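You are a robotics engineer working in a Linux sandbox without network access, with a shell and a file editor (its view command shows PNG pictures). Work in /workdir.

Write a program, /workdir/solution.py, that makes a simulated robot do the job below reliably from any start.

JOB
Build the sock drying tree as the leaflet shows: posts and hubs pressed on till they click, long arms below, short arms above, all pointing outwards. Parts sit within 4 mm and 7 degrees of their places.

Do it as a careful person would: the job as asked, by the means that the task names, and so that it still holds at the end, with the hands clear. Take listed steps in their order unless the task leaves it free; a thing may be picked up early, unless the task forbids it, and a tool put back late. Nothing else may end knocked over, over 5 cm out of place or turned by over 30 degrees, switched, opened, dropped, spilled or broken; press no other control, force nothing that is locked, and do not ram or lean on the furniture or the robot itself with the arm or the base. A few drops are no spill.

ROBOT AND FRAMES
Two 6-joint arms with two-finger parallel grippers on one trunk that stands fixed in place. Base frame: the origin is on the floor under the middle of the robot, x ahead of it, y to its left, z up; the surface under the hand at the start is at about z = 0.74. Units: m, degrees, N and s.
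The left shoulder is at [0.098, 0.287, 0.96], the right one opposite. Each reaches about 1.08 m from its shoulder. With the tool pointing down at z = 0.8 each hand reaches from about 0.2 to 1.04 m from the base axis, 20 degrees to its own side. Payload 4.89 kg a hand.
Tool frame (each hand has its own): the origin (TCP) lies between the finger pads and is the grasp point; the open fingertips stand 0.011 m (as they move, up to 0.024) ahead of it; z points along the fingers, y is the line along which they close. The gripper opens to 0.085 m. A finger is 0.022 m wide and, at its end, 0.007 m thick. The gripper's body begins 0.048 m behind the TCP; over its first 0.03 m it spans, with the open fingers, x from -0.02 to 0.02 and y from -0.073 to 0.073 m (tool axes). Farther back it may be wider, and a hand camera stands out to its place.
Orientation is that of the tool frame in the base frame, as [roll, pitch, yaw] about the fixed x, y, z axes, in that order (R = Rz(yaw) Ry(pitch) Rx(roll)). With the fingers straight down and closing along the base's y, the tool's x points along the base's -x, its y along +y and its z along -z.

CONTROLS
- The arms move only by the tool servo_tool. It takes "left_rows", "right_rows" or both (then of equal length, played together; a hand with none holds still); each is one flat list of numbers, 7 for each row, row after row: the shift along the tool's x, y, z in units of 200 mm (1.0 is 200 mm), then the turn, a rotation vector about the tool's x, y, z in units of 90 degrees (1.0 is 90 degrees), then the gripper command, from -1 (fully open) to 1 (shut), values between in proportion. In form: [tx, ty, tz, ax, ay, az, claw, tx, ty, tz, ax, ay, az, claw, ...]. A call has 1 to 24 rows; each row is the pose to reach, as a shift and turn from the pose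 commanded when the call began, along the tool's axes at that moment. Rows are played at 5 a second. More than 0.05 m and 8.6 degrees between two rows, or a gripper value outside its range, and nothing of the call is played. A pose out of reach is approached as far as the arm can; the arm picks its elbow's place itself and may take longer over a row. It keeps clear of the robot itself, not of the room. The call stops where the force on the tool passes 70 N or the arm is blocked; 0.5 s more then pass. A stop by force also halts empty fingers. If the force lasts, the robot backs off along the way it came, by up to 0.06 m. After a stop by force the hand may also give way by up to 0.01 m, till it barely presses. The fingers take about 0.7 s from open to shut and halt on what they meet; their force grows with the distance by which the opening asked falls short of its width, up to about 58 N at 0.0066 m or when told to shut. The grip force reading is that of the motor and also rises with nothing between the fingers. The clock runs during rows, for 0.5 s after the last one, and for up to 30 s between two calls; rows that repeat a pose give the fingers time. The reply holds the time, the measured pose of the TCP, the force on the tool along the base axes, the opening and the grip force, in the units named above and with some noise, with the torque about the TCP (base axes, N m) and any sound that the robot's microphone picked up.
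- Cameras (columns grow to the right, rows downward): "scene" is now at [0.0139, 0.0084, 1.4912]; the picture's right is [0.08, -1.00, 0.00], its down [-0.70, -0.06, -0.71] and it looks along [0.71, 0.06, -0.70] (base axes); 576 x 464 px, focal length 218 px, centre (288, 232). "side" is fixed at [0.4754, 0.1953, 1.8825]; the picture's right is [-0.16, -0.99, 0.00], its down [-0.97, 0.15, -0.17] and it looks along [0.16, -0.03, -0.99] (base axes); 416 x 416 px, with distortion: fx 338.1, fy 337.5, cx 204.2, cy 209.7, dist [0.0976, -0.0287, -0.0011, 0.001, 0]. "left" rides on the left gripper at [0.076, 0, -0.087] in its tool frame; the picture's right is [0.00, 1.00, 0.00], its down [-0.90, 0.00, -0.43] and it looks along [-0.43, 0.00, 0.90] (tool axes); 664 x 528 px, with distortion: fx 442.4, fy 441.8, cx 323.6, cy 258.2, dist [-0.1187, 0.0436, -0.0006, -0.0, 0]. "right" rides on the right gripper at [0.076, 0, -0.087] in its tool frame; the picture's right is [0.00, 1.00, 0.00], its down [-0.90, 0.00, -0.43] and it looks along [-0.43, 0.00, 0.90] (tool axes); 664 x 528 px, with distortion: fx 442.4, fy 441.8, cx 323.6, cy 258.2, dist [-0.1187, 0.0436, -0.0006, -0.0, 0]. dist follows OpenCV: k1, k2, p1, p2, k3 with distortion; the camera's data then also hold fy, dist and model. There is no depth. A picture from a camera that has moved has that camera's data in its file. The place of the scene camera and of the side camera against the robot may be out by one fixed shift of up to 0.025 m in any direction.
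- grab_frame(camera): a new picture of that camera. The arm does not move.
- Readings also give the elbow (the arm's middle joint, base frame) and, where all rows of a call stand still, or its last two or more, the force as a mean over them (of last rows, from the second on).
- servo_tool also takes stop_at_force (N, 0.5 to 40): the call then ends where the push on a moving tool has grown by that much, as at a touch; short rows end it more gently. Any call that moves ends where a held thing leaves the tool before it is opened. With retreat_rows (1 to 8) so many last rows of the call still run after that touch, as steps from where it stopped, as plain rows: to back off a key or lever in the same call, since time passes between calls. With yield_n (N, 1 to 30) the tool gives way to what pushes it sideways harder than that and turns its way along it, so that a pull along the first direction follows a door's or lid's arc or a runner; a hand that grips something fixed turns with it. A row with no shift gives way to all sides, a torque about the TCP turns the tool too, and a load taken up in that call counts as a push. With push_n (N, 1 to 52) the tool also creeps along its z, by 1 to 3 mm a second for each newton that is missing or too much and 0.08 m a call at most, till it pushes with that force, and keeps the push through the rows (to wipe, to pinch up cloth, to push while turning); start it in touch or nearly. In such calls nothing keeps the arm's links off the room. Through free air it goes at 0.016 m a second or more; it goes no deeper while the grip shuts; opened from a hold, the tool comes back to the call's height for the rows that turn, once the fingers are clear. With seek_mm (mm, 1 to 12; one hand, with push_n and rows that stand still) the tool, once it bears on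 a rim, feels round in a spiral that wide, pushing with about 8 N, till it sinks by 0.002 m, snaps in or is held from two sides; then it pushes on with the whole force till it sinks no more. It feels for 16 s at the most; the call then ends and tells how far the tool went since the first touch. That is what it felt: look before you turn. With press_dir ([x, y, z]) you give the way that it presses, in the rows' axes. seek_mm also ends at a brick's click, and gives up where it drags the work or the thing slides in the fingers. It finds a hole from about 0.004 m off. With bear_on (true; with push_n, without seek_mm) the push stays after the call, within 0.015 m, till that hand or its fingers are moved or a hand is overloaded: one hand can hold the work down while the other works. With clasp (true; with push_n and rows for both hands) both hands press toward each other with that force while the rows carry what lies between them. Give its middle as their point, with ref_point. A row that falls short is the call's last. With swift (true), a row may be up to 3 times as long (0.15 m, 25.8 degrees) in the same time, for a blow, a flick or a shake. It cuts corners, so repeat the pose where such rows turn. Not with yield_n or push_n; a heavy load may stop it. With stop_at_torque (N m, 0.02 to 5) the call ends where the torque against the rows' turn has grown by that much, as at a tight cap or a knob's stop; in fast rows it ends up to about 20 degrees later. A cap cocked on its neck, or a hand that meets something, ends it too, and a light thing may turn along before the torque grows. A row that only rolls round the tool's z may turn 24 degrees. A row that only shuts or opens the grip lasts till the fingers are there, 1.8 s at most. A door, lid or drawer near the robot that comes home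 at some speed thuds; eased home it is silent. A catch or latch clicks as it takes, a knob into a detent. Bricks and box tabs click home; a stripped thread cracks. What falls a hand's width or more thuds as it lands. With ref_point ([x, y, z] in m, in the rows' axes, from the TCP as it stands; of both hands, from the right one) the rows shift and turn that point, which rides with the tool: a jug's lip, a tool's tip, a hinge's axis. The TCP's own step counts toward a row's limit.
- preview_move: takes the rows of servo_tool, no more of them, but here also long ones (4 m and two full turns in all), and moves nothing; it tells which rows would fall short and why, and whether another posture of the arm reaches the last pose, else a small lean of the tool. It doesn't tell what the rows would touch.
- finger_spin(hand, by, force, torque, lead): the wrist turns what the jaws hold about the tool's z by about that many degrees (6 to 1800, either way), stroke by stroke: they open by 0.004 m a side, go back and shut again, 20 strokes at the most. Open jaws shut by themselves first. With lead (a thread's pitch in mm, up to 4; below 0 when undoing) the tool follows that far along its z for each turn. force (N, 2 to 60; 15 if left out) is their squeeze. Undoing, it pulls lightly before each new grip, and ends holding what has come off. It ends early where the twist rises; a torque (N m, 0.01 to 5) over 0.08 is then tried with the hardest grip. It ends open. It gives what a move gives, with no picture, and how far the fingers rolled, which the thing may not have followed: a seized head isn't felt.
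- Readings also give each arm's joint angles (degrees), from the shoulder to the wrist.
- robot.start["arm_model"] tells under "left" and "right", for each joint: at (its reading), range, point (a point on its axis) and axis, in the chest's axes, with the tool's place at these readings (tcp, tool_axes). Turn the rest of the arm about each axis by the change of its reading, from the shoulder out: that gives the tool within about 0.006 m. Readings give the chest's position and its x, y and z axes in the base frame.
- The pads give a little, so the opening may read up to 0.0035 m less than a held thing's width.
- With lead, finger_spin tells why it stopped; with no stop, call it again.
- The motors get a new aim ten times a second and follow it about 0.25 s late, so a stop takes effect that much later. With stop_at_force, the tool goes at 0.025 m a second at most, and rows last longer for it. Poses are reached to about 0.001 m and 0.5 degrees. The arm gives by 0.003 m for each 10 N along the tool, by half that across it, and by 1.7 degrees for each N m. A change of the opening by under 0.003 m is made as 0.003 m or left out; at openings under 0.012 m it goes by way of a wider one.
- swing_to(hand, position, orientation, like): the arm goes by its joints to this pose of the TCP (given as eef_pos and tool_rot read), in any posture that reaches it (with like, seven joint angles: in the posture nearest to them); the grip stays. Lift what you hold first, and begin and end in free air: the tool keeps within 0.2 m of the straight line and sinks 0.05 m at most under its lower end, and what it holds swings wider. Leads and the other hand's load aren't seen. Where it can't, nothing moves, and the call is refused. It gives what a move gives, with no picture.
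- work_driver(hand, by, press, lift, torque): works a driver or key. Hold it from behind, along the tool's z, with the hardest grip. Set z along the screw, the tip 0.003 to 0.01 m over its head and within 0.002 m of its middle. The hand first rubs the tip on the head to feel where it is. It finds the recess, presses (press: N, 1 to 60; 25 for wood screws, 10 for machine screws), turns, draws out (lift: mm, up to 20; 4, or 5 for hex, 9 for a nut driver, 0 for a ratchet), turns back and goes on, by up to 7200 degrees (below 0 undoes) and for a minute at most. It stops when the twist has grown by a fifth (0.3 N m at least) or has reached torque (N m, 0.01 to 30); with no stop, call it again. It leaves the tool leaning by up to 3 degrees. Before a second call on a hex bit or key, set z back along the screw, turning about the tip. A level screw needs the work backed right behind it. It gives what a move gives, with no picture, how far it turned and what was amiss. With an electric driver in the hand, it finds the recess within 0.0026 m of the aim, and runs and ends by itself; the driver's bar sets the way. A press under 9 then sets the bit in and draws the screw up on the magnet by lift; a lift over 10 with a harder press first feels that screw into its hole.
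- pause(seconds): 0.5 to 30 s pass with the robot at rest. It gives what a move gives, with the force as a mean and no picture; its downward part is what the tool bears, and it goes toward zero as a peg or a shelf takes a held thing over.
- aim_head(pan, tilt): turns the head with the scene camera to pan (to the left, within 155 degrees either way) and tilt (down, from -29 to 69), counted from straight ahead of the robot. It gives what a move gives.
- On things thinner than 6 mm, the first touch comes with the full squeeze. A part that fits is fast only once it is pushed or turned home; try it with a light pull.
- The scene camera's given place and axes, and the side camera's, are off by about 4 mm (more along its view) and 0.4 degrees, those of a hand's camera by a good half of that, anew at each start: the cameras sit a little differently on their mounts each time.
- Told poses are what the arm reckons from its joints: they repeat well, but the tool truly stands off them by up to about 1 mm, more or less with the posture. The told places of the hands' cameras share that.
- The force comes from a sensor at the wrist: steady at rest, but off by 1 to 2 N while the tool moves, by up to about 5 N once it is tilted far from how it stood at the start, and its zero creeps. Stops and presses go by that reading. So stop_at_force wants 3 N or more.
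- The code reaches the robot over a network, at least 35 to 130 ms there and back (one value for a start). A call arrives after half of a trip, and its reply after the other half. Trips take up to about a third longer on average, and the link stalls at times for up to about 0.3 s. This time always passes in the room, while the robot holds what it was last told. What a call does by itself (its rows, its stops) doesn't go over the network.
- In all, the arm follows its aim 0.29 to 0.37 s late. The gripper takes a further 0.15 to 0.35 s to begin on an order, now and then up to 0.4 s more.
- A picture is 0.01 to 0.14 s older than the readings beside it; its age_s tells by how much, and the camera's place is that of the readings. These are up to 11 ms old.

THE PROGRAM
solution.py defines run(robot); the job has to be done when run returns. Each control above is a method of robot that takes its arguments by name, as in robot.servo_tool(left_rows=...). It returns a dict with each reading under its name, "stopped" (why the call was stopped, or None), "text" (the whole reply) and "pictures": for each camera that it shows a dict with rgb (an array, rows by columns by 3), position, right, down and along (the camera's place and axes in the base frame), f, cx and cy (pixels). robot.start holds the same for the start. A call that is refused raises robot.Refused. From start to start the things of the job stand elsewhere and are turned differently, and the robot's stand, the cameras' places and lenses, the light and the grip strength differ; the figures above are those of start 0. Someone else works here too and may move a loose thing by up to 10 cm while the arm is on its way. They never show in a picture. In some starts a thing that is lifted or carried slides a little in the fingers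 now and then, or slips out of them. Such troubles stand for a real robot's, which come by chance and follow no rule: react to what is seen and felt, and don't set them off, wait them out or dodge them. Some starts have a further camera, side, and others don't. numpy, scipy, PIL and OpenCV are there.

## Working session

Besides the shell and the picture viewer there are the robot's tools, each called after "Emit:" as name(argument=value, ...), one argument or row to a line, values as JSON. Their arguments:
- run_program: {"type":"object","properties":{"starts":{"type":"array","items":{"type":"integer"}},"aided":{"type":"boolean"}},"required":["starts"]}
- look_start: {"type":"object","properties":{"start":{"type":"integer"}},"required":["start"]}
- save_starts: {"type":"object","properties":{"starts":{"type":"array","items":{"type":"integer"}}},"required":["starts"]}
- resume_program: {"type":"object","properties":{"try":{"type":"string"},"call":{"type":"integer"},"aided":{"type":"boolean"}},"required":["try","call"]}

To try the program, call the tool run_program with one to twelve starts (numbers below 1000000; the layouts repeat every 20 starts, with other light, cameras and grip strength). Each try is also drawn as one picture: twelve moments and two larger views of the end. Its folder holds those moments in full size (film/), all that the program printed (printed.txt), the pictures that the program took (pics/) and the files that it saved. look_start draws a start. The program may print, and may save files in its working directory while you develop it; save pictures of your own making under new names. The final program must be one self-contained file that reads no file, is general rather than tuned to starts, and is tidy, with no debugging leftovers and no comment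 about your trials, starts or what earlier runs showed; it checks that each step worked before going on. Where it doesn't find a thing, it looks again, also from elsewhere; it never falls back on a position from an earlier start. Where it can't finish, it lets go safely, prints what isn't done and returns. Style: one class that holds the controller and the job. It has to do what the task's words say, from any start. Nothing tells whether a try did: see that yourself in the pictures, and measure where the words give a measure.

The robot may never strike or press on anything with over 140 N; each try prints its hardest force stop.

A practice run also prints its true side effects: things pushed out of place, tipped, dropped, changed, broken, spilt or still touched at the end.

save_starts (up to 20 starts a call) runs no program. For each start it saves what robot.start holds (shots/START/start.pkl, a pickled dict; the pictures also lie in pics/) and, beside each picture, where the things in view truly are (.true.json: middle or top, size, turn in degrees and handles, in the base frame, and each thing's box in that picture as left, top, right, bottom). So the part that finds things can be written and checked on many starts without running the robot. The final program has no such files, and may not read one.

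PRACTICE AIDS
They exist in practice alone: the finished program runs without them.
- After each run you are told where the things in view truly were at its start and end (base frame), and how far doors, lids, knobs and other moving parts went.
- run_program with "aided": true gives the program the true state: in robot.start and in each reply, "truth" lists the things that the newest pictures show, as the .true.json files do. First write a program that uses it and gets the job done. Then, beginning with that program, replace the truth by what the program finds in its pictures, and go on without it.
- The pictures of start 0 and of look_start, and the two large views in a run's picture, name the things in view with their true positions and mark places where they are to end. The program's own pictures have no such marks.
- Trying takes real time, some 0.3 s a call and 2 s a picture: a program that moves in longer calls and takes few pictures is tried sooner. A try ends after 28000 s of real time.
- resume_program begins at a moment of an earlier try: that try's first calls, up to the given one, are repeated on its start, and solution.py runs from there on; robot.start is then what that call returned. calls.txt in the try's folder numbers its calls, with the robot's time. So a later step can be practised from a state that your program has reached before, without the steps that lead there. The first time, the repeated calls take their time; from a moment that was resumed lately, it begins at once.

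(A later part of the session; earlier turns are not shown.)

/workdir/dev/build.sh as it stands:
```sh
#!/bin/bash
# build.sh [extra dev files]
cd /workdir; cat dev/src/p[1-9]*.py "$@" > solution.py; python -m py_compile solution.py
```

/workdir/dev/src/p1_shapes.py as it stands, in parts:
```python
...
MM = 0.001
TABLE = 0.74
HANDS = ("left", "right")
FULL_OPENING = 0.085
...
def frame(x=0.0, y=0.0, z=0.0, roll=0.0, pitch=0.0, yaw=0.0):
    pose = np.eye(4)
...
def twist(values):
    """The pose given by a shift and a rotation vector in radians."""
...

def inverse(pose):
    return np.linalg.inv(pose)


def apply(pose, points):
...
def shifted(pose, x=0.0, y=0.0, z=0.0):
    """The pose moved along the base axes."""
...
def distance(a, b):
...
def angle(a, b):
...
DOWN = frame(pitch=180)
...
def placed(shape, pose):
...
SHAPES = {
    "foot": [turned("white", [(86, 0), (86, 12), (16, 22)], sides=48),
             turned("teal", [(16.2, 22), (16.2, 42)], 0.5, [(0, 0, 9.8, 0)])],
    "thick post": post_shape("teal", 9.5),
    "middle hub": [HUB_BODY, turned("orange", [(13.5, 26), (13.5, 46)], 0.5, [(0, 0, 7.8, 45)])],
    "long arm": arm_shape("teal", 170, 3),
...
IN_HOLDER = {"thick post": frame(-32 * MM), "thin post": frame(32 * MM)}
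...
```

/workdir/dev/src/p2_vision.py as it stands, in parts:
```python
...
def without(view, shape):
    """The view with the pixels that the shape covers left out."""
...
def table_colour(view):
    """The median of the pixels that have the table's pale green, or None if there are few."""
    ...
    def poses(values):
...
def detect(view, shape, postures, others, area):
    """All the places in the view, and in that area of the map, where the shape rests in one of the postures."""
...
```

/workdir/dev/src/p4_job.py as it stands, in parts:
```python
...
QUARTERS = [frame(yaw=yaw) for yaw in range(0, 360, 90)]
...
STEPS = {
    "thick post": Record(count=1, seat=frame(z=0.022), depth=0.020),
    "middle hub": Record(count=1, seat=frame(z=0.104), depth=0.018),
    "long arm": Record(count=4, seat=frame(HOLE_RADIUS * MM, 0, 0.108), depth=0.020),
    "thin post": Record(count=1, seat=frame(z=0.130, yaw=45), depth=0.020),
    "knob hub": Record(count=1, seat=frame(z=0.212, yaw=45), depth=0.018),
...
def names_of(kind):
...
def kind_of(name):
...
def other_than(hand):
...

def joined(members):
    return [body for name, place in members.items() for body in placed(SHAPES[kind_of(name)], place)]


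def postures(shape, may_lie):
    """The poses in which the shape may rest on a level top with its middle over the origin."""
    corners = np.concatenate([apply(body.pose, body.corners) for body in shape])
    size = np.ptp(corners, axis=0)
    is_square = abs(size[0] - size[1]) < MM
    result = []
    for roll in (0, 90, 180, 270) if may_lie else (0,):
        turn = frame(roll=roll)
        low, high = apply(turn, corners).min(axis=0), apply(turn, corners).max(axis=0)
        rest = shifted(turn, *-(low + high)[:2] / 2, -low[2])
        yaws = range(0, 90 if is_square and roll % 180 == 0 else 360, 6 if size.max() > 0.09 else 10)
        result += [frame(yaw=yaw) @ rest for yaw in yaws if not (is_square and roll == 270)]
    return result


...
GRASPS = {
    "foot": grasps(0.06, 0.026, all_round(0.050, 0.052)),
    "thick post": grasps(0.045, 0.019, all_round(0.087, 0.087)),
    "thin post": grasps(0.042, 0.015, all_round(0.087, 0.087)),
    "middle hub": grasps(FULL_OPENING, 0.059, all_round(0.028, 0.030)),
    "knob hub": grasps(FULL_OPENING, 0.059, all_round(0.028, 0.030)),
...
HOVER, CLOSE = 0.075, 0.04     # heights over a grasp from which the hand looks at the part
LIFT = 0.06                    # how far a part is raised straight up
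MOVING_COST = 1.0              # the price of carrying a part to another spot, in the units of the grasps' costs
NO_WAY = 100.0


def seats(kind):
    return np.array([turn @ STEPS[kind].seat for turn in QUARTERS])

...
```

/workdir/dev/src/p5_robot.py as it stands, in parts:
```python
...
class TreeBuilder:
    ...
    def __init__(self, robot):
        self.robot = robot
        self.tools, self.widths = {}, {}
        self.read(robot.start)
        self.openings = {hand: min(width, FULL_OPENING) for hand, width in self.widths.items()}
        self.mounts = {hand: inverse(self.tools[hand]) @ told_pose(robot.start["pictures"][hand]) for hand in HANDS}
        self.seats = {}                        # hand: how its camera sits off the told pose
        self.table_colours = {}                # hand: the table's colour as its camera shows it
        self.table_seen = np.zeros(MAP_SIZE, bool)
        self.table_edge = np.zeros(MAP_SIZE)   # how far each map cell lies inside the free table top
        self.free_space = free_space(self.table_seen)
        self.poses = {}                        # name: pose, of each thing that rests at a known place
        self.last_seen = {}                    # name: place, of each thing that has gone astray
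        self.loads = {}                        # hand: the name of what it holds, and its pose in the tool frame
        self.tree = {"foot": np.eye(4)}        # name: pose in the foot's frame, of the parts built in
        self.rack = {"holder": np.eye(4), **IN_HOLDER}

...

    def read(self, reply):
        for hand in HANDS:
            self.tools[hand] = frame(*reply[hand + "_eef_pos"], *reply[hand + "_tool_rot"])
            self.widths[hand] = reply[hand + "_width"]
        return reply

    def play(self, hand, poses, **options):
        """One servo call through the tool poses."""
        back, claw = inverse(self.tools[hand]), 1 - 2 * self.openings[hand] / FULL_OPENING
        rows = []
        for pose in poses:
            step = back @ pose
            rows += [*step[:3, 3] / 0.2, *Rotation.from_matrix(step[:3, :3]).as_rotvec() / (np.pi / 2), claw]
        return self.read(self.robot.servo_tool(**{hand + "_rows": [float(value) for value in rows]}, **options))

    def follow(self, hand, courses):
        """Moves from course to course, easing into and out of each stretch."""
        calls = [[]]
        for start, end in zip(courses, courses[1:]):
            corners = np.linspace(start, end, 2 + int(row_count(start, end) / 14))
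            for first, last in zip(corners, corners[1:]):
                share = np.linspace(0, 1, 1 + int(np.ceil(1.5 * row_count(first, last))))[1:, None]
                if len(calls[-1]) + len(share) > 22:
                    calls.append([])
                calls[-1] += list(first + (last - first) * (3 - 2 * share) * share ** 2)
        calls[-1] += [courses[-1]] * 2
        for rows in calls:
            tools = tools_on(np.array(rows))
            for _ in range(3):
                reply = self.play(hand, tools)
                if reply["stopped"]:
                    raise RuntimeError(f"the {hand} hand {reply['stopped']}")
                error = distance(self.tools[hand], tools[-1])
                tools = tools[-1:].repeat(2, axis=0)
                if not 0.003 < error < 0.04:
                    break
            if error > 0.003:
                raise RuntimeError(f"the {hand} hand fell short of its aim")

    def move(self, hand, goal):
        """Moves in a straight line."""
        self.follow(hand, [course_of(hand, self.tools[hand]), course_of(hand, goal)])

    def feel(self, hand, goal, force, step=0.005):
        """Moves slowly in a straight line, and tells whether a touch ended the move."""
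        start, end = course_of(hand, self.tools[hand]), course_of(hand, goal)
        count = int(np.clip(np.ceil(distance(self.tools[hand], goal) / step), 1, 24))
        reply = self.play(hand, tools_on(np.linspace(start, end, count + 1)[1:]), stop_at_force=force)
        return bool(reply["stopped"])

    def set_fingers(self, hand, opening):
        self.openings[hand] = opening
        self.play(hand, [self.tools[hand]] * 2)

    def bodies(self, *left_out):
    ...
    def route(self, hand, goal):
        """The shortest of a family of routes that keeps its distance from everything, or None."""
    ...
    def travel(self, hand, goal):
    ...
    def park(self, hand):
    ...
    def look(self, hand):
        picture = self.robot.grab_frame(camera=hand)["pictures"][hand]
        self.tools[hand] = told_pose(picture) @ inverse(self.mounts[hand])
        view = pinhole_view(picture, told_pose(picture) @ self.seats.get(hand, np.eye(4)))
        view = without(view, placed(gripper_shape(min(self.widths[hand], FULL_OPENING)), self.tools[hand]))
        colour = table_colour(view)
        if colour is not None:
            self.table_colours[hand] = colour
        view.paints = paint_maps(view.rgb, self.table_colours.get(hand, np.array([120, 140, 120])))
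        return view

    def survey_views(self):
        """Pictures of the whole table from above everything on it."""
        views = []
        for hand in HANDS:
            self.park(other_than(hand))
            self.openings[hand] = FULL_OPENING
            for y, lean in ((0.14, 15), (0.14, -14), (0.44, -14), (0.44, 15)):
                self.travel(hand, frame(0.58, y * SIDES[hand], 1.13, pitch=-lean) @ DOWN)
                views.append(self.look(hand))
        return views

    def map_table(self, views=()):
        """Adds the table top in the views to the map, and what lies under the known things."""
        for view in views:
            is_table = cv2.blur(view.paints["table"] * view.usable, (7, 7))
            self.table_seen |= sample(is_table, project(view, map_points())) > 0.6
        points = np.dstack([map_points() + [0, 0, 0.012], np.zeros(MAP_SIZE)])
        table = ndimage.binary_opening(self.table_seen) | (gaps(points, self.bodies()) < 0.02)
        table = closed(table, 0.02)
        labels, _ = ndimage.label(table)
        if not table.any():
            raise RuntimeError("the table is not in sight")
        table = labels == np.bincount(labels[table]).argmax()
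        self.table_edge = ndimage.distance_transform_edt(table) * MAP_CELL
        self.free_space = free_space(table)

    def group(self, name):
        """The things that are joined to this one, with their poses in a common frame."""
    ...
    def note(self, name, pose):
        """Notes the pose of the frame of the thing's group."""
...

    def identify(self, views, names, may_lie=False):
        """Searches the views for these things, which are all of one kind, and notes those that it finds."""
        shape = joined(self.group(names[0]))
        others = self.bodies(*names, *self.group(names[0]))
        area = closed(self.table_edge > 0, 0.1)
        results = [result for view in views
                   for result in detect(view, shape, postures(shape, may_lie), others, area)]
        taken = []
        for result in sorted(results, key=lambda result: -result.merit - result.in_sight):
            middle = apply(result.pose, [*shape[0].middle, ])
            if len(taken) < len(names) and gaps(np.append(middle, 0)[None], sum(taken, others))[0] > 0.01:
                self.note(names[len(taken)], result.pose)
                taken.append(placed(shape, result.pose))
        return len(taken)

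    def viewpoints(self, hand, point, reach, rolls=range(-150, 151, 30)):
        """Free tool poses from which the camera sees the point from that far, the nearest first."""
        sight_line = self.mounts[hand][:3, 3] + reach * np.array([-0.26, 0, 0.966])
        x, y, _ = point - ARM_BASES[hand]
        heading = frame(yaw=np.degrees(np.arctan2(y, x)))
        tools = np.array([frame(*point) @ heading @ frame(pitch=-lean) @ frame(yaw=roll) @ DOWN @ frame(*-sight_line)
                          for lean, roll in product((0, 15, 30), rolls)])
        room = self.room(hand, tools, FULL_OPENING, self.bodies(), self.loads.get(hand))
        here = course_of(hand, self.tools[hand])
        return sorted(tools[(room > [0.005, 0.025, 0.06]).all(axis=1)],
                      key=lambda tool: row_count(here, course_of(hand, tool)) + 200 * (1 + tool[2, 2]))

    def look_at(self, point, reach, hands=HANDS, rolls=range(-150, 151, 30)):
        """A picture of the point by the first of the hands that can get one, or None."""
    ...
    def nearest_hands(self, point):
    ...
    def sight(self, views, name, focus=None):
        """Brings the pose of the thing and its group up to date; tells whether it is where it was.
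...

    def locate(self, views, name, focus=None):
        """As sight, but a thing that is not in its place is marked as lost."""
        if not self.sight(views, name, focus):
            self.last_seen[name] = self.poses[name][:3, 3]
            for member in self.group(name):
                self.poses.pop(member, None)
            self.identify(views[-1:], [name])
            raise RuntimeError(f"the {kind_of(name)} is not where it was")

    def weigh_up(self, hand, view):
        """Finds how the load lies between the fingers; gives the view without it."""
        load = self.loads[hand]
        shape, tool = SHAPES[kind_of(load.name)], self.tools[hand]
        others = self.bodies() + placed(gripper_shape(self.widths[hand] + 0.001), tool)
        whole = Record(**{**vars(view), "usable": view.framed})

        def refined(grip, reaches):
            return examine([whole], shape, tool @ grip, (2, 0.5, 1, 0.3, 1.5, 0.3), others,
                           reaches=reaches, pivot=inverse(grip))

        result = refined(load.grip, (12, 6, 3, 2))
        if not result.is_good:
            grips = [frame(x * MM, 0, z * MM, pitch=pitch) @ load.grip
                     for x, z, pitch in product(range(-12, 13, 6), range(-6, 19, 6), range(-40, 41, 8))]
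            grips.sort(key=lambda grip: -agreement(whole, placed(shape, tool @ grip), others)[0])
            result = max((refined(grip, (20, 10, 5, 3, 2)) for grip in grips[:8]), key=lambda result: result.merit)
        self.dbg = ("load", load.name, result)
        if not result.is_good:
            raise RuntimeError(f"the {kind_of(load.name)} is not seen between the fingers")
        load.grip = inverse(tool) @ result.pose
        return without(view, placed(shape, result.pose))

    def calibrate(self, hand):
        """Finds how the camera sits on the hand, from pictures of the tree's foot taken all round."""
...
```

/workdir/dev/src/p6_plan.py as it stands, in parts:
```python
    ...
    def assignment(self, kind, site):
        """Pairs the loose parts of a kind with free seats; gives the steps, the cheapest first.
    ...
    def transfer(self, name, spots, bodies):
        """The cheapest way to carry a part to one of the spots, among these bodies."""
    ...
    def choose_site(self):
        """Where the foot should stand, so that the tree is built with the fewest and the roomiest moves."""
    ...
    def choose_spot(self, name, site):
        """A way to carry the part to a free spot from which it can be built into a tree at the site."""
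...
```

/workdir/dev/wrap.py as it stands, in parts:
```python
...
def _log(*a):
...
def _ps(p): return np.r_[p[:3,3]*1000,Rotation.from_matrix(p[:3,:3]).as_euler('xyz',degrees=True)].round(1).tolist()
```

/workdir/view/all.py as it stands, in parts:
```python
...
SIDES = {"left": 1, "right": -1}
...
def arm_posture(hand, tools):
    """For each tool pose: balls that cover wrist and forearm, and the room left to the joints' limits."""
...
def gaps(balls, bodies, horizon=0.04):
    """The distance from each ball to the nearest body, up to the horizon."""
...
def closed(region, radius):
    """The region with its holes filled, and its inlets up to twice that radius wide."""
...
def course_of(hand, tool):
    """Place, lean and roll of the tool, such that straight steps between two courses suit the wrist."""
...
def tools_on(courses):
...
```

```bash
cd /workdir; python - <<'E'
import re
def sub(f,a,b,cnt=1):
    s=open(f).read(); assert a in s,(f,a); open(f,'w').write(s.replace(a,b,cnt) if cnt else s.replace(a,b))
p1,p2,p4,p5,p6,p7=['dev/src/'+n for n in('p1_shapes.py','p2_vision.py','p4_job.py','p5_robot.py','p6_plan.py','p7_steps.py')]
sub(p1,'''def inverse(pose):''','''def untwist(pose):
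    return np.append(pose[:3, 3], Rotation.from_matrix(pose[:3, :3]).as_rotvec())


def inverse(pose):''')
sub(p4,"is_square = abs(size[0] - size[1]) < MM","is_square = abs(size[0] - size[1]) + np.abs(corners.mean(axis=0)[:2]).sum() < MM")
sub(p4,'''NO_WAY = 100.0
''','''NO_WAY = 100.0
PROBES = ((0, 0), (1.6, 0), (-1.6, 0), (0, 1.6), (0, -1.6), (3.2, 0), (-3.2, 0))   # mm off a seat, in tool axes
SURVEYS = (((0.58, 0.14, 15), (0.58, 0.14, -14), (0.58, 0.44, -14), (0.58, 0.44, 15)),   # x, y, lean of the hand
           ((0.68, 0.02, 20), (0.5, 0.02, -5), (0.5, 0.3, -5), (0.68, 0.3, 20), (0.68, 0.56, 5)))
''')
sub(p5,'''        self.read(robot.start)
''','''        self.clicks = 0
        self.read(robot.start)
        self.aims = dict(self.tools)           # hand: the pose last commanded
''')
sub(p5,'''        self.poses = {}                        # name: pose, of each thing that rests at a known place
        self.last_seen = {}                    # name: place, of each thing that has gone astray
''','''        self.poses = {}                        # name: pose, of each thing at rest, as last seen
        self.astray = [name for kind in SHAPES if kind not in IN_HOLDER for name in names_of(kind)]
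''')
s=open(p5).read()
a=s.index("    def read(self, reply):"); b=s.index("    def follow(")
s=s[:a]+'''    def read(self, reply):
        for hand in HANDS:
            self.tools[hand] = frame(*reply[hand + "_eef_pos"], *reply[hand + "_tool_rot"])
            self.widths[hand] = reply[hand + "_width"]
        self.clicks += "snap" in (reply.get("heard") or "")
        return reply

    def play(self, hand, poses, **options):
        """One servo call through the tool poses; gives the reason if it was stopped.

        The rows count from the commanded pose, and the joints settle up to a millimetre off it.
        So that pose is reckoned along, and only drawn towards the readings.
        """
        units, claw = np.repeat([0.2, np.pi / 2], 3), 1 - 2 * self.openings[hand] / FULL_OPENING
        rows = [float(value) for pose in poses for value in (*untwist(inverse(self.aims[hand]) @ pose) / units, claw)]
        stopped = self.read(self.robot.servo_tool(**{hand + "_rows": rows}, **options))["stopped"]
        is_there = not stopped and distance(poses[-1], self.tools[hand]) < 0.002 and angle(poses[-1], self.tools[hand]) < 1.5
        self.aims[hand] = poses[-1] @ twist(untwist(inverse(poses[-1]) @ self.tools[hand]) * (0.3 if is_there else 1))
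        return stopped

'''+s[b:]
s=s.replace('''                reply = self.play(hand, tools)
                if reply["stopped"]:
                    raise RuntimeError(f"the {hand} hand {reply['stopped']}")
''','''                stopped = self.play(hand, tools)
                if stopped:
                    raise RuntimeError(f"the {hand} hand {stopped}")
''')
s=s.replace("course_of(hand, self.tools[hand])","course_of(hand, self.aims[hand])")
s=s.replace('''        reply = self.play(hand, tools_on(np.linspace(start, end, count + 1)[1:]), stop_at_force=force)
        return bool(reply["stopped"])
''','''        return bool(self.play(hand, tools_on(np.linspace(start, end, count + 1)[1:]), stop_at_force=force))
''')
s=s.replace("self.play(hand, [self.tools[hand]] * 2)","self.play(hand, [self.aims[hand]] * 2)")
a=s.index("    def survey_views(self):"); b=s.index("    def map_table(")
s=s[:a]+'''    def survey_views(self, stations):
        """Pictures of the whole table from above everything on it."""
        views = []
        for hand in HANDS:
            self.park(other_than(hand))
            if hand not in self.loads:
                self.openings[hand] = FULL_OPENING
            for x, y, lean in stations:
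                courses = self.route(hand, frame(x, y * SIDES[hand], 1.13, pitch=-lean) @ DOWN)
                if courses:
                    self.follow(hand, courses)
                    views.append(self.look(hand))
        return views

'''+s[b:]
a=s.index("    def identify(self"); b=s.index("    def viewpoints(")
s=s[:a]+'''    def identify(self, views, kind, may_lie):
        """Searches the views for the things of that kind that are astray, and notes those that it finds."""
        names = [name for name in self.astray if kind_of(name) == kind]
        if not names:
            return
        shape = joined(trunk_of(self.group(names[0])) if kind == "foot" else self.group(names[0]))
        others = self.bodies(*(member for name in self.astray for member in self.group(name)))
        area, rests = closed(self.table_edge > 0, 0.1), postures(shape, may_lie and kind in STEPS)
        results = [result for view in views for result in detect(view, shape, rests, others, area)]
        for result in sorted(results, key=lambda result: -result.merit - result.in_sight):
            middle = apply(result.pose, shape[0].middle)
            if names and gaps(np.append(middle, 0)[None], others)[0] > 0.01:
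                name = names.pop(0)
                turns = QUARTERS if name == "foot" and name in self.poses else QUARTERS[:1]
                pose = min((result.pose @ turn for turn in turns), key=lambda pose: angle(pose, self.poses.get(name, pose)))
                self.dbg = ("identify", name, result)
                self.note(name, pose)
                self.astray.remove(name)
                others += placed(shape, pose)

    def search(self):
        """Looks for the things that are astray: first about where they were, then all over the table."""
        for name, (reach, order) in product(list(self.astray), ((0.28, 1), (0.4, -1))):
            if name in self.astray and name in self.poses:
                point = self.poses[name][:3, 3]
                view = self.look_at(point, reach, self.nearest_hands(point)[::order])
                self.identify([view] if view else [], kind_of(name), True)
        for stations in SURVEYS:
            if self.astray:
                views = self.survey_views(stations)
                self.map_table(views)
                for may_lie, kind in product((False, True), SEARCH_ORDER):
                    self.identify(views, kind, may_lie)
                self.map_table()
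        if self.astray:
            raise RuntimeError(f"the {kind_of(self.astray[0])} is not to be seen")

'''+s[b:]
a=s.index("    def locate(self"); b=s.index("    def weigh_up(")
s=s[:a]+'''    def locate(self, views, name, focus=None):
        """As sight, but a thing that is not in its place is noted as astray."""
        if not self.sight(views, name, focus):
            self.astray.append(next(iter(self.group(name))))
            raise RuntimeError(f"the {kind_of(name)} is not where it was")

'''+s[b:]
s=s.replace('''        load.grip = inverse(tool) @ result.pose
        return without''','''        if distance(result.pose, tool @ load.grip) > 0.0016 or angle(result.pose, tool @ load.grip) > 1.5:
            load.grip = inverse(tool) @ result.pose
        return without''')
s=s.replace('''        colour = table_colour(view)
''','''        view = without(view, self.load_shape(hand)) if False else view
        colour = table_colour(view)
''').replace('''        view = without(view, self.load_shape(hand)) if False else view
''','')
open(p5,'w').write(s)
sub(p4,'''def joined(members):''','''def trunk_of(tree):
    return {name: place for name, place in tree.items() if "arm" not in name}


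def joined(members):''')
sub(p4,'''NO_WAY = 100.0
''','''NO_WAY = 100.0
SEARCH_ORDER = ("foot", "holder", "middle hub", "knob hub", "long arm", "short arm", "thick post", "thin post")
''')
E
cat > dev/src/p7_steps.py <<'E'

    # ----- Handling -----

    def is_holding(self, hand):
        return abs(self.widths[hand] - GRASPS[kind_of(self.loads[hand].name)].width) < 0.004

    def pick(self, hand, name, grasp):
        """Looks at the part twice on the way down, takes it and lifts it."""
        ways = GRASPS[kind_of(name)]
        hold = ways.tools[grasp]
        self.park(other_than(hand))
        self.openings[hand] = ways.opening
        planned = self.poses[name]
        for height in (HOVER, CLOSE):
            above = shifted(self.poses[name] @ hold, z=height)
            if arm_posture(hand, above[None])[1][0] < 0:
                above = shifted(above, z=LIFT - height)
            self.travel(hand, above)
            self.locate([self.look(hand)], name)
            if distance(self.poses[name], planned) > 0.02 or angle(self.poses[name], planned) > 10:
                raise RuntimeError(f"the {kind_of(name)} has been moved")
        target = self.poses[name] @ hold
        self.move(hand, shifted(target, z=CLOSE - 0.005))
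        if self.feel(hand, target, 7):
            raise RuntimeError(f"the fingers met something on the way to the {kind_of(name)}")
        self.set_fingers(hand, 0)
        if abs(self.widths[hand] - ways.width) > 0.004:
            raise RuntimeError(f"the fingers did not close on the {kind_of(name)}")
        offset = untwist(inverse(self.tools[hand]) @ target) * [1, 0, 1, 0, 1, 0]
        self.loads[hand] = Record(name=name, grip=twist(offset) @ inverse(hold), tries=0)
        self.rack.pop(name, None)
        del self.poses[name]
        self.move(hand, shifted(self.aims[hand], z=LIFT))
        if not self.is_holding(hand):
            raise RuntimeError(f"the {kind_of(name)} slipped out of the fingers")

    def release(self, hand):
        """Opens the fingers where the load rests, and draws them clear."""
        load = self.loads.pop(hand)
        self.poses[load.name] = self.tools[hand] @ load.grip
        self.set_fingers(hand, GRASPS[kind_of(load.name)].opening)
        self.move(hand, shifted(self.aims[hand], z=CLOSE))

    def put_down(self, hand, spot):
        load = self.loads[hand]
        self.travel(hand, shifted(spot @ inverse(load.grip), z=LIFT))
        self.weigh_up(hand, self.look(hand))
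        self.move(hand, shifted(spot @ inverse(load.grip), z=LIFT - 0.005))
        if (self.feel(hand, shifted(spot @ inverse(load.grip), z=0.005), 7)
                or not self.feel(hand, shifted(spot @ inverse(load.grip), z=-0.005), 4, 0.001)):
            raise RuntimeError(f"the {kind_of(load.name)} did not come to rest on the table")
        self.release(hand)
        self.poses[load.name] = spot
        self.locate([self.look(hand)], load.name)

    def carry(self, name, way):
        self.pick(way.hand, name, way.grasp)
        self.put_down(way.hand, way.spot)

    def line_up(self, hand, seat):
        """Brings the load to just above its seat, by pictures that show both; gives the tool's pose at home."""
        load = self.loads[hand]
        step = STEPS[kind_of(load.name)]

        def aim(height):
            return shifted(self.poses["foot"] @ seat @ inverse(load.grip), z=step.depth + height)

        aside = aim(0.018) @ frame(x=-0.04 * (step.count == 1))
        self.travel(hand, aside if arm_posture(hand, aside[None])[1][0] > 0 else aim(0.018))
        views = []
        for _ in range(5):
            views = views[:1] + [self.weigh_up(hand, self.look(hand))]
            self.locate(views[::-1], "foot", list(trunk_of(self.tree))[-2:])
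            if len(views) > 1 and distance(self.tools[hand], aim(0.007)) < 0.002:
                return aim(-step.depth)
            self.move(hand, aim(0.007))
        raise RuntimeError(f"the {kind_of(load.name)} does not settle over its seat")

    def push(self, hand, force):
        down = [float(value) for value in -self.tools[hand][2, :3]]
        self.play(hand, [self.aims[hand]] * 7, push_n=force, press_dir=down)

    def insert(self, hand, seat):
        """Lowers the load into its seat, presses it home and lets go."""
        name = self.loads[hand].name
        step = STEPS[kind_of(name)]
        home, clicks = self.line_up(hand, seat), self.clicks

        def left_over():
            return self.tools[hand][2, 3] - home[2, 3]

        for x, y in PROBES:
            aim = home @ frame(x * MM, y * MM)
            self.move(hand, shifted(aim, z=step.depth + 0.004))
            self.feel(hand, shifted(aim, z=-0.002), 4, 0.002)
            self.dbg = (f"touch {x} {y}", name, left_over())
            self.push(hand, 8)
            self.dbg = ("push", name, left_over())
            if left_over() < step.depth - 0.004:
                break
            self.move(hand, shifted(aim, z=step.depth + 0.007))
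        else:
            raise RuntimeError(f"the {kind_of(name)} did not enter its seat")

        def is_home():
            return self.clicks > clicks if step.count == 1 else left_over() < 0.0015

        for force in (20, 35, 50, 52) if step.count == 1 else (8, 12, 16):
            if not is_home():
                self.push(hand, force)
                self.dbg = (f"press {force}", name, left_over())
        if not is_home() or not self.is_holding(hand):
            raise RuntimeError(f"the {kind_of(name)} did not go home")
        self.release(hand)
        self.tree[name] = seat
        self.note("foot", self.poses["foot"])

    # ----- The job -----

    def prepare_site(self):
        point = self.poses["foot"][:3, 3]
        self.locate([self.look_at(point, 0.25, self.nearest_hands(point))], "foot")
        site = self.choose_site()
        _log("site", _ps(site), self.dbg)
        for kind in STEPS:
            for step in self.assignment(kind, site):
                if not step.hand:
                    self.carry(step.name, self.choose_spot(step.name, site))
        if site is not self.poses["foot"]:
            self.carry("foot", self.transfer("foot", site @ np.array(QUARTERS), self.bodies("foot")))

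    def add_part(self, kind):
        site = self.poses["foot"]
        step = self.assignment(kind, site)[0]
        if not step.hand:
            self.carry(step.name, self.choose_spot(step.name, site))
            return
        if step.hand not in self.seats:
            self.calibrate(step.hand)
        self.pick(step.hand, step.name, step.grasp)
        self.insert(step.hand, step.seat)

    def regain(self):
        """Gets back to a state with the hands empty and in the clear, and every thing's place known."""
        for hand in HANDS:
            load = self.loads.get(hand)
            if load and not self.is_holding(hand):
                self.poses[load.name] = frame(*self.tools[hand][:2, 3], TABLE)
                self.astray.append(self.loads.pop(hand).name)
            if hand in self.loads:
                raise KeyError("holding")
            if self.openings[hand] == 0:
                self.set_fingers(hand, min(self.widths[hand] + 0.025, FULL_OPENING))
            if self.tools[hand][2, 3] < TABLE + 0.12:
                self.move(hand, shifted(self.aims[hand], z=LIFT))
        self.search()

    def persist(self, step, *arguments):
        """Does the step, and starts it afresh if something goes wrong."""
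        for tries_left in reversed(range(4)):
            try:
                self.regain()
                return step(*arguments)
            except (RuntimeError, self.robot.Refused) as trouble:
                _log("TROUBLE", self.robot.n, trouble)
                if not tries_left:
                    raise

    def build(self):
        self.persist(self.prepare_site)
        for kind in STEPS:
            while any(name not in self.tree for name in names_of(kind)):
                self.persist(self.add_part, kind)
        for hand in HANDS:
            self.park(hand)
E
sed -i 's/            if self.tools\[hand\]\[2, 3\] < TABLE + 0.12:/            if self.tools[hand][2, 3] < TABLE + 0.06:/' dev/src/p7_steps.py
dev/build.sh dev/wrap.py dev/x_dev.py
```

```text
(no output)
```

Emit:
run_program(
  starts=[1,2,3,4],
  aided=true,
)

```text
start 1: the program ran to its end; ended at 273 s after 122 calls; force stops 0; side effects: sa long1 is still touched; picture: runs/012_start1/film.png
truly, at the start (base frame, m): round foot middle [0.608, 0.14, 0.761], turned -2.0 degrees; long arm middle [0.564, 0.335, 0.757], turned 0.0 degrees; long arm middle [0.536, 0.277, 0.757], turned 167.0 degrees; long arm middle [0.599, 0.493, 0.757], turned 8.0 degrees; long arm middle [0.6, 0.376, 0.757], turned -4.0 degrees; short arm middle [0.661, -0.023, 0.757], turned 44.0 degrees; short arm middle [0.622, -0.33, 0.757], turned -158.0 degrees; short arm middle [0.501, -0.203, 0.757], turned 134.0 degrees; short arm middle [0.728, -0.198, 0.757], turned -153.0 degrees; thick post middle [0.816, 0.325, 0.79], turned -102.0 degrees; middle hub middle [0.49, -0.077, 0.763], turned 95.0 degrees; thin post middle [0.802, 0.262, 0.79], turned -147.0 degrees; knob hub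 middle [0.887, -0.304, 0.766], turned -89.0 degrees; post holder middle [0.809, 0.294, 0.752], turned -102.0 degrees; leaflet middle [0.966, 0.04, 0.873], turned -92.0 degrees
truly, at the end (base frame, m): round foot middle [0.591, 0.176, 0.761], turned 60.0 degrees; long arm middle [0.564, 0.335, 0.757], turned 0.0 degrees; long arm middle [0.645, 0.265, 0.866], turned 59.0 degrees; long arm middle [0.599, 0.493, 0.757], turned 8.0 degrees; long arm middle [0.6, 0.376, 0.757], turned -4.0 degrees; short arm middle [0.661, -0.023, 0.757], turned 44.0 degrees; short arm middle [0.622, -0.33, 0.757], turned -158.0 degrees; short arm middle [0.501, -0.203, 0.757], turned 134.0 degrees; short arm middle [0.728, -0.198, 0.757], turned -153.0 degrees; thick post middle [0.591, 0.176, 0.812], turned 60.0 degrees; middle hub middle [0.591, 0.176, 0.867], turned 59.0 degrees; thin post middle [0.802, 0.262, 0.79], turned -147.0 degrees; knob hub middle [0.887, -0.304, 0.766], turned -89.0 degrees; post holder middle [0.809, 0.294, 0.752], turned -102.0 degrees; brown carton back bottom flap middle [0.46, -0.741, 0.865], turned to 0.1 degrees (shut 90.0, open 0.0); brown carton back wall middle [0.551, -0.741, 0.865], turned to 90.0 degrees (shut 90.0, open 0.0)
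truly, parts that move: brown carton back bottom flap turns from 90 (shut) to 0 (open) degrees: 0.1 at the start, 0.1 to 0.1 on the way, 0.1 at the end; brown carton back wall turns from 90 (shut) to 0 (open) degrees: 90 at the start, 90 to 90 on the way, 90 at the end; brown carton back top flap turns from 90 (shut) to 0 (open) degrees: 0.2 at the start, 0.2 to 0.2 on the way, 0.2 at the end
real 336 sim 272.7 built 2 KeyError('holding')

start 2: the program ran to its end; ended at 265 s after 129 calls; force stops 0; side effects: sa long2 is still touched; picture: runs/012_start2/film.png
truly, at the start (base frame, m): round foot middle [0.726, -0.083, 0.761], turned -104.0 degrees; long arm middle [0.599, 0.454, 0.757], turned 31.0 degrees; long arm middle [0.757, 0.081, 0.757], turned -19.0 degrees; long arm middle [0.49, 0.263, 0.757], turned -23.0 degrees; long arm middle [0.546, 0.138, 0.757], turned 28.0 degrees; short arm middle [0.448, -0.352, 0.757], turned 44.0 degrees; short arm middle [0.472, -0.21, 0.757], turned 123.0 degrees; short arm middle [0.715, -0.272, 0.757], turned 140.0 degrees; short arm middle [0.481, -0.448, 0.757], turned -172.0 degrees; thick post middle [0.729, 0.262, 0.79], turned -111.0 degrees; middle hub middle [0.561, -0.078, 0.763], turned 1.0 degrees; thin post middle [0.706, 0.202, 0.79], turned -156.0 degrees; knob hub middle [0.711, -0.439, 0.766], turned -139.0 degrees; post holder middle [0.717, 0.232, 0.752], turned -111.0 degrees; leaflet middle [0.961, -0.005, 0.873], turned -90.0 degrees
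truly, at the end (base frame, m): round foot middle [0.714, -0.076, 0.761], turned -60.0 degrees; long arm middle [0.624, -0.129, 0.865], turned -150.0 degrees; long arm middle [0.757, 0.081, 0.757], turned -19.0 degrees; long arm middle [0.768, -0.166, 0.866], turned -59.0 degrees; long arm middle [0.546, 0.138, 0.757], turned 28.0 degrees; short arm middle [0.448, -0.352, 0.757], turned 44.0 degrees; short arm middle [0.472, -0.21, 0.757], turned 123.0 degrees; short arm middle [0.715, -0.272, 0.757], turned 140.0 degrees; short arm middle [0.481, -0.448, 0.757], turned -172.0 degrees; thick post middle [0.714, -0.076, 0.812], turned 30.0 degrees; middle hub middle [0.714, -0.077, 0.867], turned 30.0 degrees; thin post middle [0.706, 0.202, 0.79], turned -156.0 degrees; knob hub middle [0.711, -0.439, 0.766], turned -139.0 degrees; leaflet middle [0.961, -0.005, 0.873], turned -90.0 degrees; post holder middle [0.717, 0.232, 0.752], turned -111.0 degrees; brown carton back bottom flap middle [0.41, -0.791, 0.865], turned to 0.1 degrees (shut 90.0, open 0.0)
truly, parts that move: brown carton back bottom flap turns from 90 (shut) to 0 (open) degrees: 0.1 at the start, 0.1 to 0.1 on the way, 0.1 at the end; brown carton back wall turns from 90 (shut) to 0 (open) degrees: 90 at the start, 90 to 90 on the way, 90 at the end; brown carton back top flap turns from 90 (shut) to 0 (open) degrees: 0.2 at the start, 0.2 to 0.2 on the way, 0.2 at the end
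real 312 sim 265.4 built 3 KeyError('holding')

start 3: the program ran to its end; ended at 254 s after 123 calls; force stops 0; side effects: sa long2 is still touched; picture: runs/012_start3/film.png
truly, at the start (base frame, m): round foot middle [0.657, 0.114, 0.761], turned -152.0 degrees; long arm middle [0.468, -0.002, 0.757], turned -78.0 degrees; long arm middle [0.452, 0.213, 0.757], turned -68.0 degrees; long arm middle [0.492, 0.436, 0.757], turned 19.0 degrees; long arm middle [0.575, 0.536, 0.757], turned -157.0 degrees; short arm middle [0.462, -0.195, 0.757], turned -27.0 degrees; short arm middle [0.452, -0.39, 0.757], turned -72.0 degrees; short arm middle [0.704, -0.106, 0.757], turned -16.0 degrees; short arm middle [0.479, -0.131, 0.757], turned 1.0 degrees; thick post middle [0.803, 0.371, 0.79], turned -56.0 degrees; middle hub middle [0.658, -0.202, 0.763], turned 168.0 degrees; thin post middle [0.839, 0.318, 0.79], turned -101.0 degrees; knob hub middle [0.679, -0.359, 0.766], turned -81.0 degrees; post holder middle [0.821, 0.344, 0.752], turned -56.0 degrees; leaflet middle [0.944, 0.05, 0.873], turned -90.0 degrees
truly, at the end (base frame, m): round foot middle [0.658, 0.114, 0.761], turned -152.0 degrees; long arm middle [0.42, 0.036, 0.757], turned -90.0 degrees; long arm middle [0.452, 0.213, 0.757], turned -68.0 degrees; long arm middle [0.609, 0.206, 0.867], turned 118.0 degrees; long arm middle [0.579, 0.52, 0.757], turned -180.0 degrees; short arm middle [0.462, -0.195, 0.757], turned -27.0 degrees; short arm middle [0.452, -0.39, 0.757], turned -72.0 degrees; short arm middle [0.704, -0.106, 0.757], turned -16.0 degrees; short arm middle [0.479, -0.131, 0.757], turned 1.0 degrees; thick post middle [0.658, 0.114, 0.812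], turned 28.0 degrees; middle hub middle [0.658, 0.114, 0.867], turned 118.0 degrees; thin post middle [0.839, 0.318, 0.79], turned -101.0 degrees; knob hub middle [0.679, -0.359, 0.766], turned -81.0 degrees; post holder middle [0.821, 0.344, 0.752], turned -56.0 degrees; brown carton back bottom flap middle [0.41, -0.691, 0.865], turned to 0.1 degrees (shut 90.0, open 0.0); leaflet middle [0.944, 0.05, 0.873], turned -90.0 degrees
truly, parts that move: brown carton back bottom flap turns from 90 (shut) to 0 (open) degrees: 0.1 at the start, 0.1 to 0.1 on the way, 0.1 at the end; brown carton back wall turns from 90 (shut) to 0 (open) degrees: 90 at the start, 90 to 90 on the way, 90 at the end; brown carton back top flap turns from 90 (shut) to 0 (open) degrees: 0.2 at the start, 0.2 to 0.2 on the way, 0.2 at the end
real 290 sim 253.5 built 2 KeyError('holding')

start 4: the program ran to its end; ended at 312 s after 145 calls; force stops 0; side effects: sa long1 is still touched; picture: runs/012_start4/film.png
truly, at the start (base frame, m): round foot middle [0.697, 0.182, 0.761], turned -101.0 degrees; long arm middle [0.579, 0.371, 0.757], turned 9.0 degrees; long arm middle [0.477, 0.308, 0.757], turned 176.0 degrees; long arm middle [0.459, 0.426, 0.757], turned 1.0 degrees; long arm middle [0.547, 0.525, 0.757], turned 147.0 degrees; short arm middle [0.655, 0.017, 0.757], turned -5.0 degrees; short arm middle [0.51, -0.374, 0.757], turned 91.0 degrees; short arm middle [0.489, -0.001, 0.757], turned 86.0 degrees; short arm middle [0.453, -0.297, 0.757], turned 111.0 degrees; thick post middle [0.727, 0.459, 0.79], turned -99.0 degrees; middle hub middle [0.631, -0.146, 0.763], turned -28.0 degrees; thin post middle [0.717, 0.395, 0.79], turned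 -144.0 degrees; knob hub middle [0.626, -0.25, 0.766], turned 10.0 degrees; post holder middle [0.722, 0.427, 0.752], turned -99.0 degrees; leaflet middle [0.942, 0.029, 0.873], turned -86.0 degrees
truly, at the end (base frame, m): round foot middle [0.697, 0.182, 0.761], turned -101.0 degrees; long arm middle [0.505, 0.24, 0.757], turned 0.0 degrees; long arm middle [0.594, 0.202, 0.866], turned 169.0 degrees; long arm middle [0.459, 0.426, 0.757], turned 1.0 degrees; long arm middle [0.799, 0.162, 0.864], turned -11.0 degrees; short arm middle [0.6, -0.001, 0.757], turned 0.0 degrees; short arm middle [0.51, -0.374, 0.757], turned 91.0 degrees; short arm middle [0.489, -0.001, 0.757], turned 86.0 degrees; short arm middle [0.453, -0.297, 0.757], turned 111.0 degrees; thick post middle [0.697, 0.182, 0.812], turned 79.0 degrees; middle hub middle [0.697, 0.182, 0.867], turned -11.0 degrees; thin post middle [0.717, 0.395, 0.79], turned -144.0 degrees; knob hub middle [0.626, -0.25, 0.766], turned 10.0 degrees; post holder middle [0.722, 0.427, 0.752], turned -99.0 degrees; leaflet middle [0.942, 0.029, 0.873], turned -86.0 degrees
truly, parts that move: brown carton back bottom flap turns from 90 (shut) to 0 (open) degrees: 0.1 at the start, 0.1 to 0.1 on the way, 0.1 at the end; brown carton back wall turns from 90 (shut) to 0 (open) degrees: 90 at the start, 90 to 90 on the way, 90 at the end; brown carton back top flap turns from 90 (shut) to 0 (open) degrees: 0.2 at the start, 0.2 to 0.2 on the way, 0.2 at the end
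real 352 sim 312.4 built 3 KeyError('holding')
```

```bash
cd /workdir; for d in runs/012_*; do echo $d; grep -h "TROUBLE\|touch\|push\|press\|Error\|site" $d/dev.txt | awk '{ $1=""; printf "%s |", $0 }' | sed 's/long arm/L/g; s/short arm/S/g; s/touch 0 0/t/g'; echo; done
```

```text
runs/012_start1
 [590.0, 175.0, 740.0, 0.0, 0.0, 60.0] 3.7869033611859364 | t thick post 1.3 | push thick post 1.2 | press 20 thick post 0.1 | t middle hub 1.1 | push middle hub 1.0 | press 20 middle hub 0.8 | press 35 middle hub -0.3 | t L 4 1.9 | push L 4 1.7 | press 8 L 4 1.7 | press 12 L 4 1.7 | press 16 L 4 1.6 | 122 the L did not go home | KeyError("holding") | 'holding' |
runs/012_start2
 [715.0, -75.0, 740.0, 0.0, 0.0, 30.0] 1.830769030726553 | t thick post 1.4 | push thick post 1.2 | press 20 thick post 0.3 | t middle hub 1.3 | push middle hub 1.2 | press 20 middle hub 1.0 | press 35 middle hub 0.1 | t L 1 1.6 | push L 1 1.4 | t L 4 2.2 | push L 4 2.1 | press 8 L 4 2.1 | press 12 L 4 2.0 | press 16 L 4 2.0 | 129 the L did not go home | KeyError("holding") | 'holding' |
runs/012_start3
 [656.3, 112.4, 740.3, -0.0, -0.0, 28.9] 2.4698694696593515 | t thick post 1.1 | push thick post 0.9 | press 20 thick post -0.3 | t middle hub 1.2 | push middle hub 1.1 | press 20 middle hub 0.9 | press 35 middle hub -0.2 | t L 1 1.9 | push L 1 1.7 | press 8 L 1 1.6 | press 12 L 1 1.6 | press 16 L 1 1.6 | 123 the L did not go home | KeyError("holding") | 'holding' |
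runs/012_start4
 [697.0, 180.4, 739.5, 0.0, 0.0, 106.5] 3.551677620015691 | t thick post 1.2 | push thick post 1.1 | press 20 thick post -0.1 | t middle hub 1.4 | push middle hub 1.3 | press 20 middle hub 1.2 | press 35 middle hub 0.2 | t L 4 1.5 | push L 4 1.3 | t L 3 2.5 | push L 3 2.2 | press 8 L 3 2.2 | press 12 L 3 2.1 | press 16 L 3 1.8 | 145 the L did not go home | KeyError("holding") | 'holding' |
```

```bash
cd /workdir; python - <<'E'
def sub(f,a,b,cnt=1):
    s=open(f).read(); assert a in s,(f,a); open(f,'w').write(s.replace(a,b,cnt))
p7='dev/src/p7_steps.py'
sub(p7,"else left_over() < 0.0015","else left_over() < 0.0032")
E
cat > dev/sum.sh <<'E'
#!/bin/bash
cd /workdir
for d in runs/$1_*; do echo -n "$d: "; grep -h "TROUBLE\|touch [-0-9]\|Error" $d/dev.txt | grep -v "touch 0 0\|^    " | cut -c1-150 | awk '{ printf "%s |", $0 }' | sed 's/long arm/L/g; s/short arm/S/g; s/TROUBLE/T/g'; echo; done
E
chmod +x dev/sum.sh; dev/build.sh dev/wrap.py dev/x_dev.py
```

```text
(no output)
```

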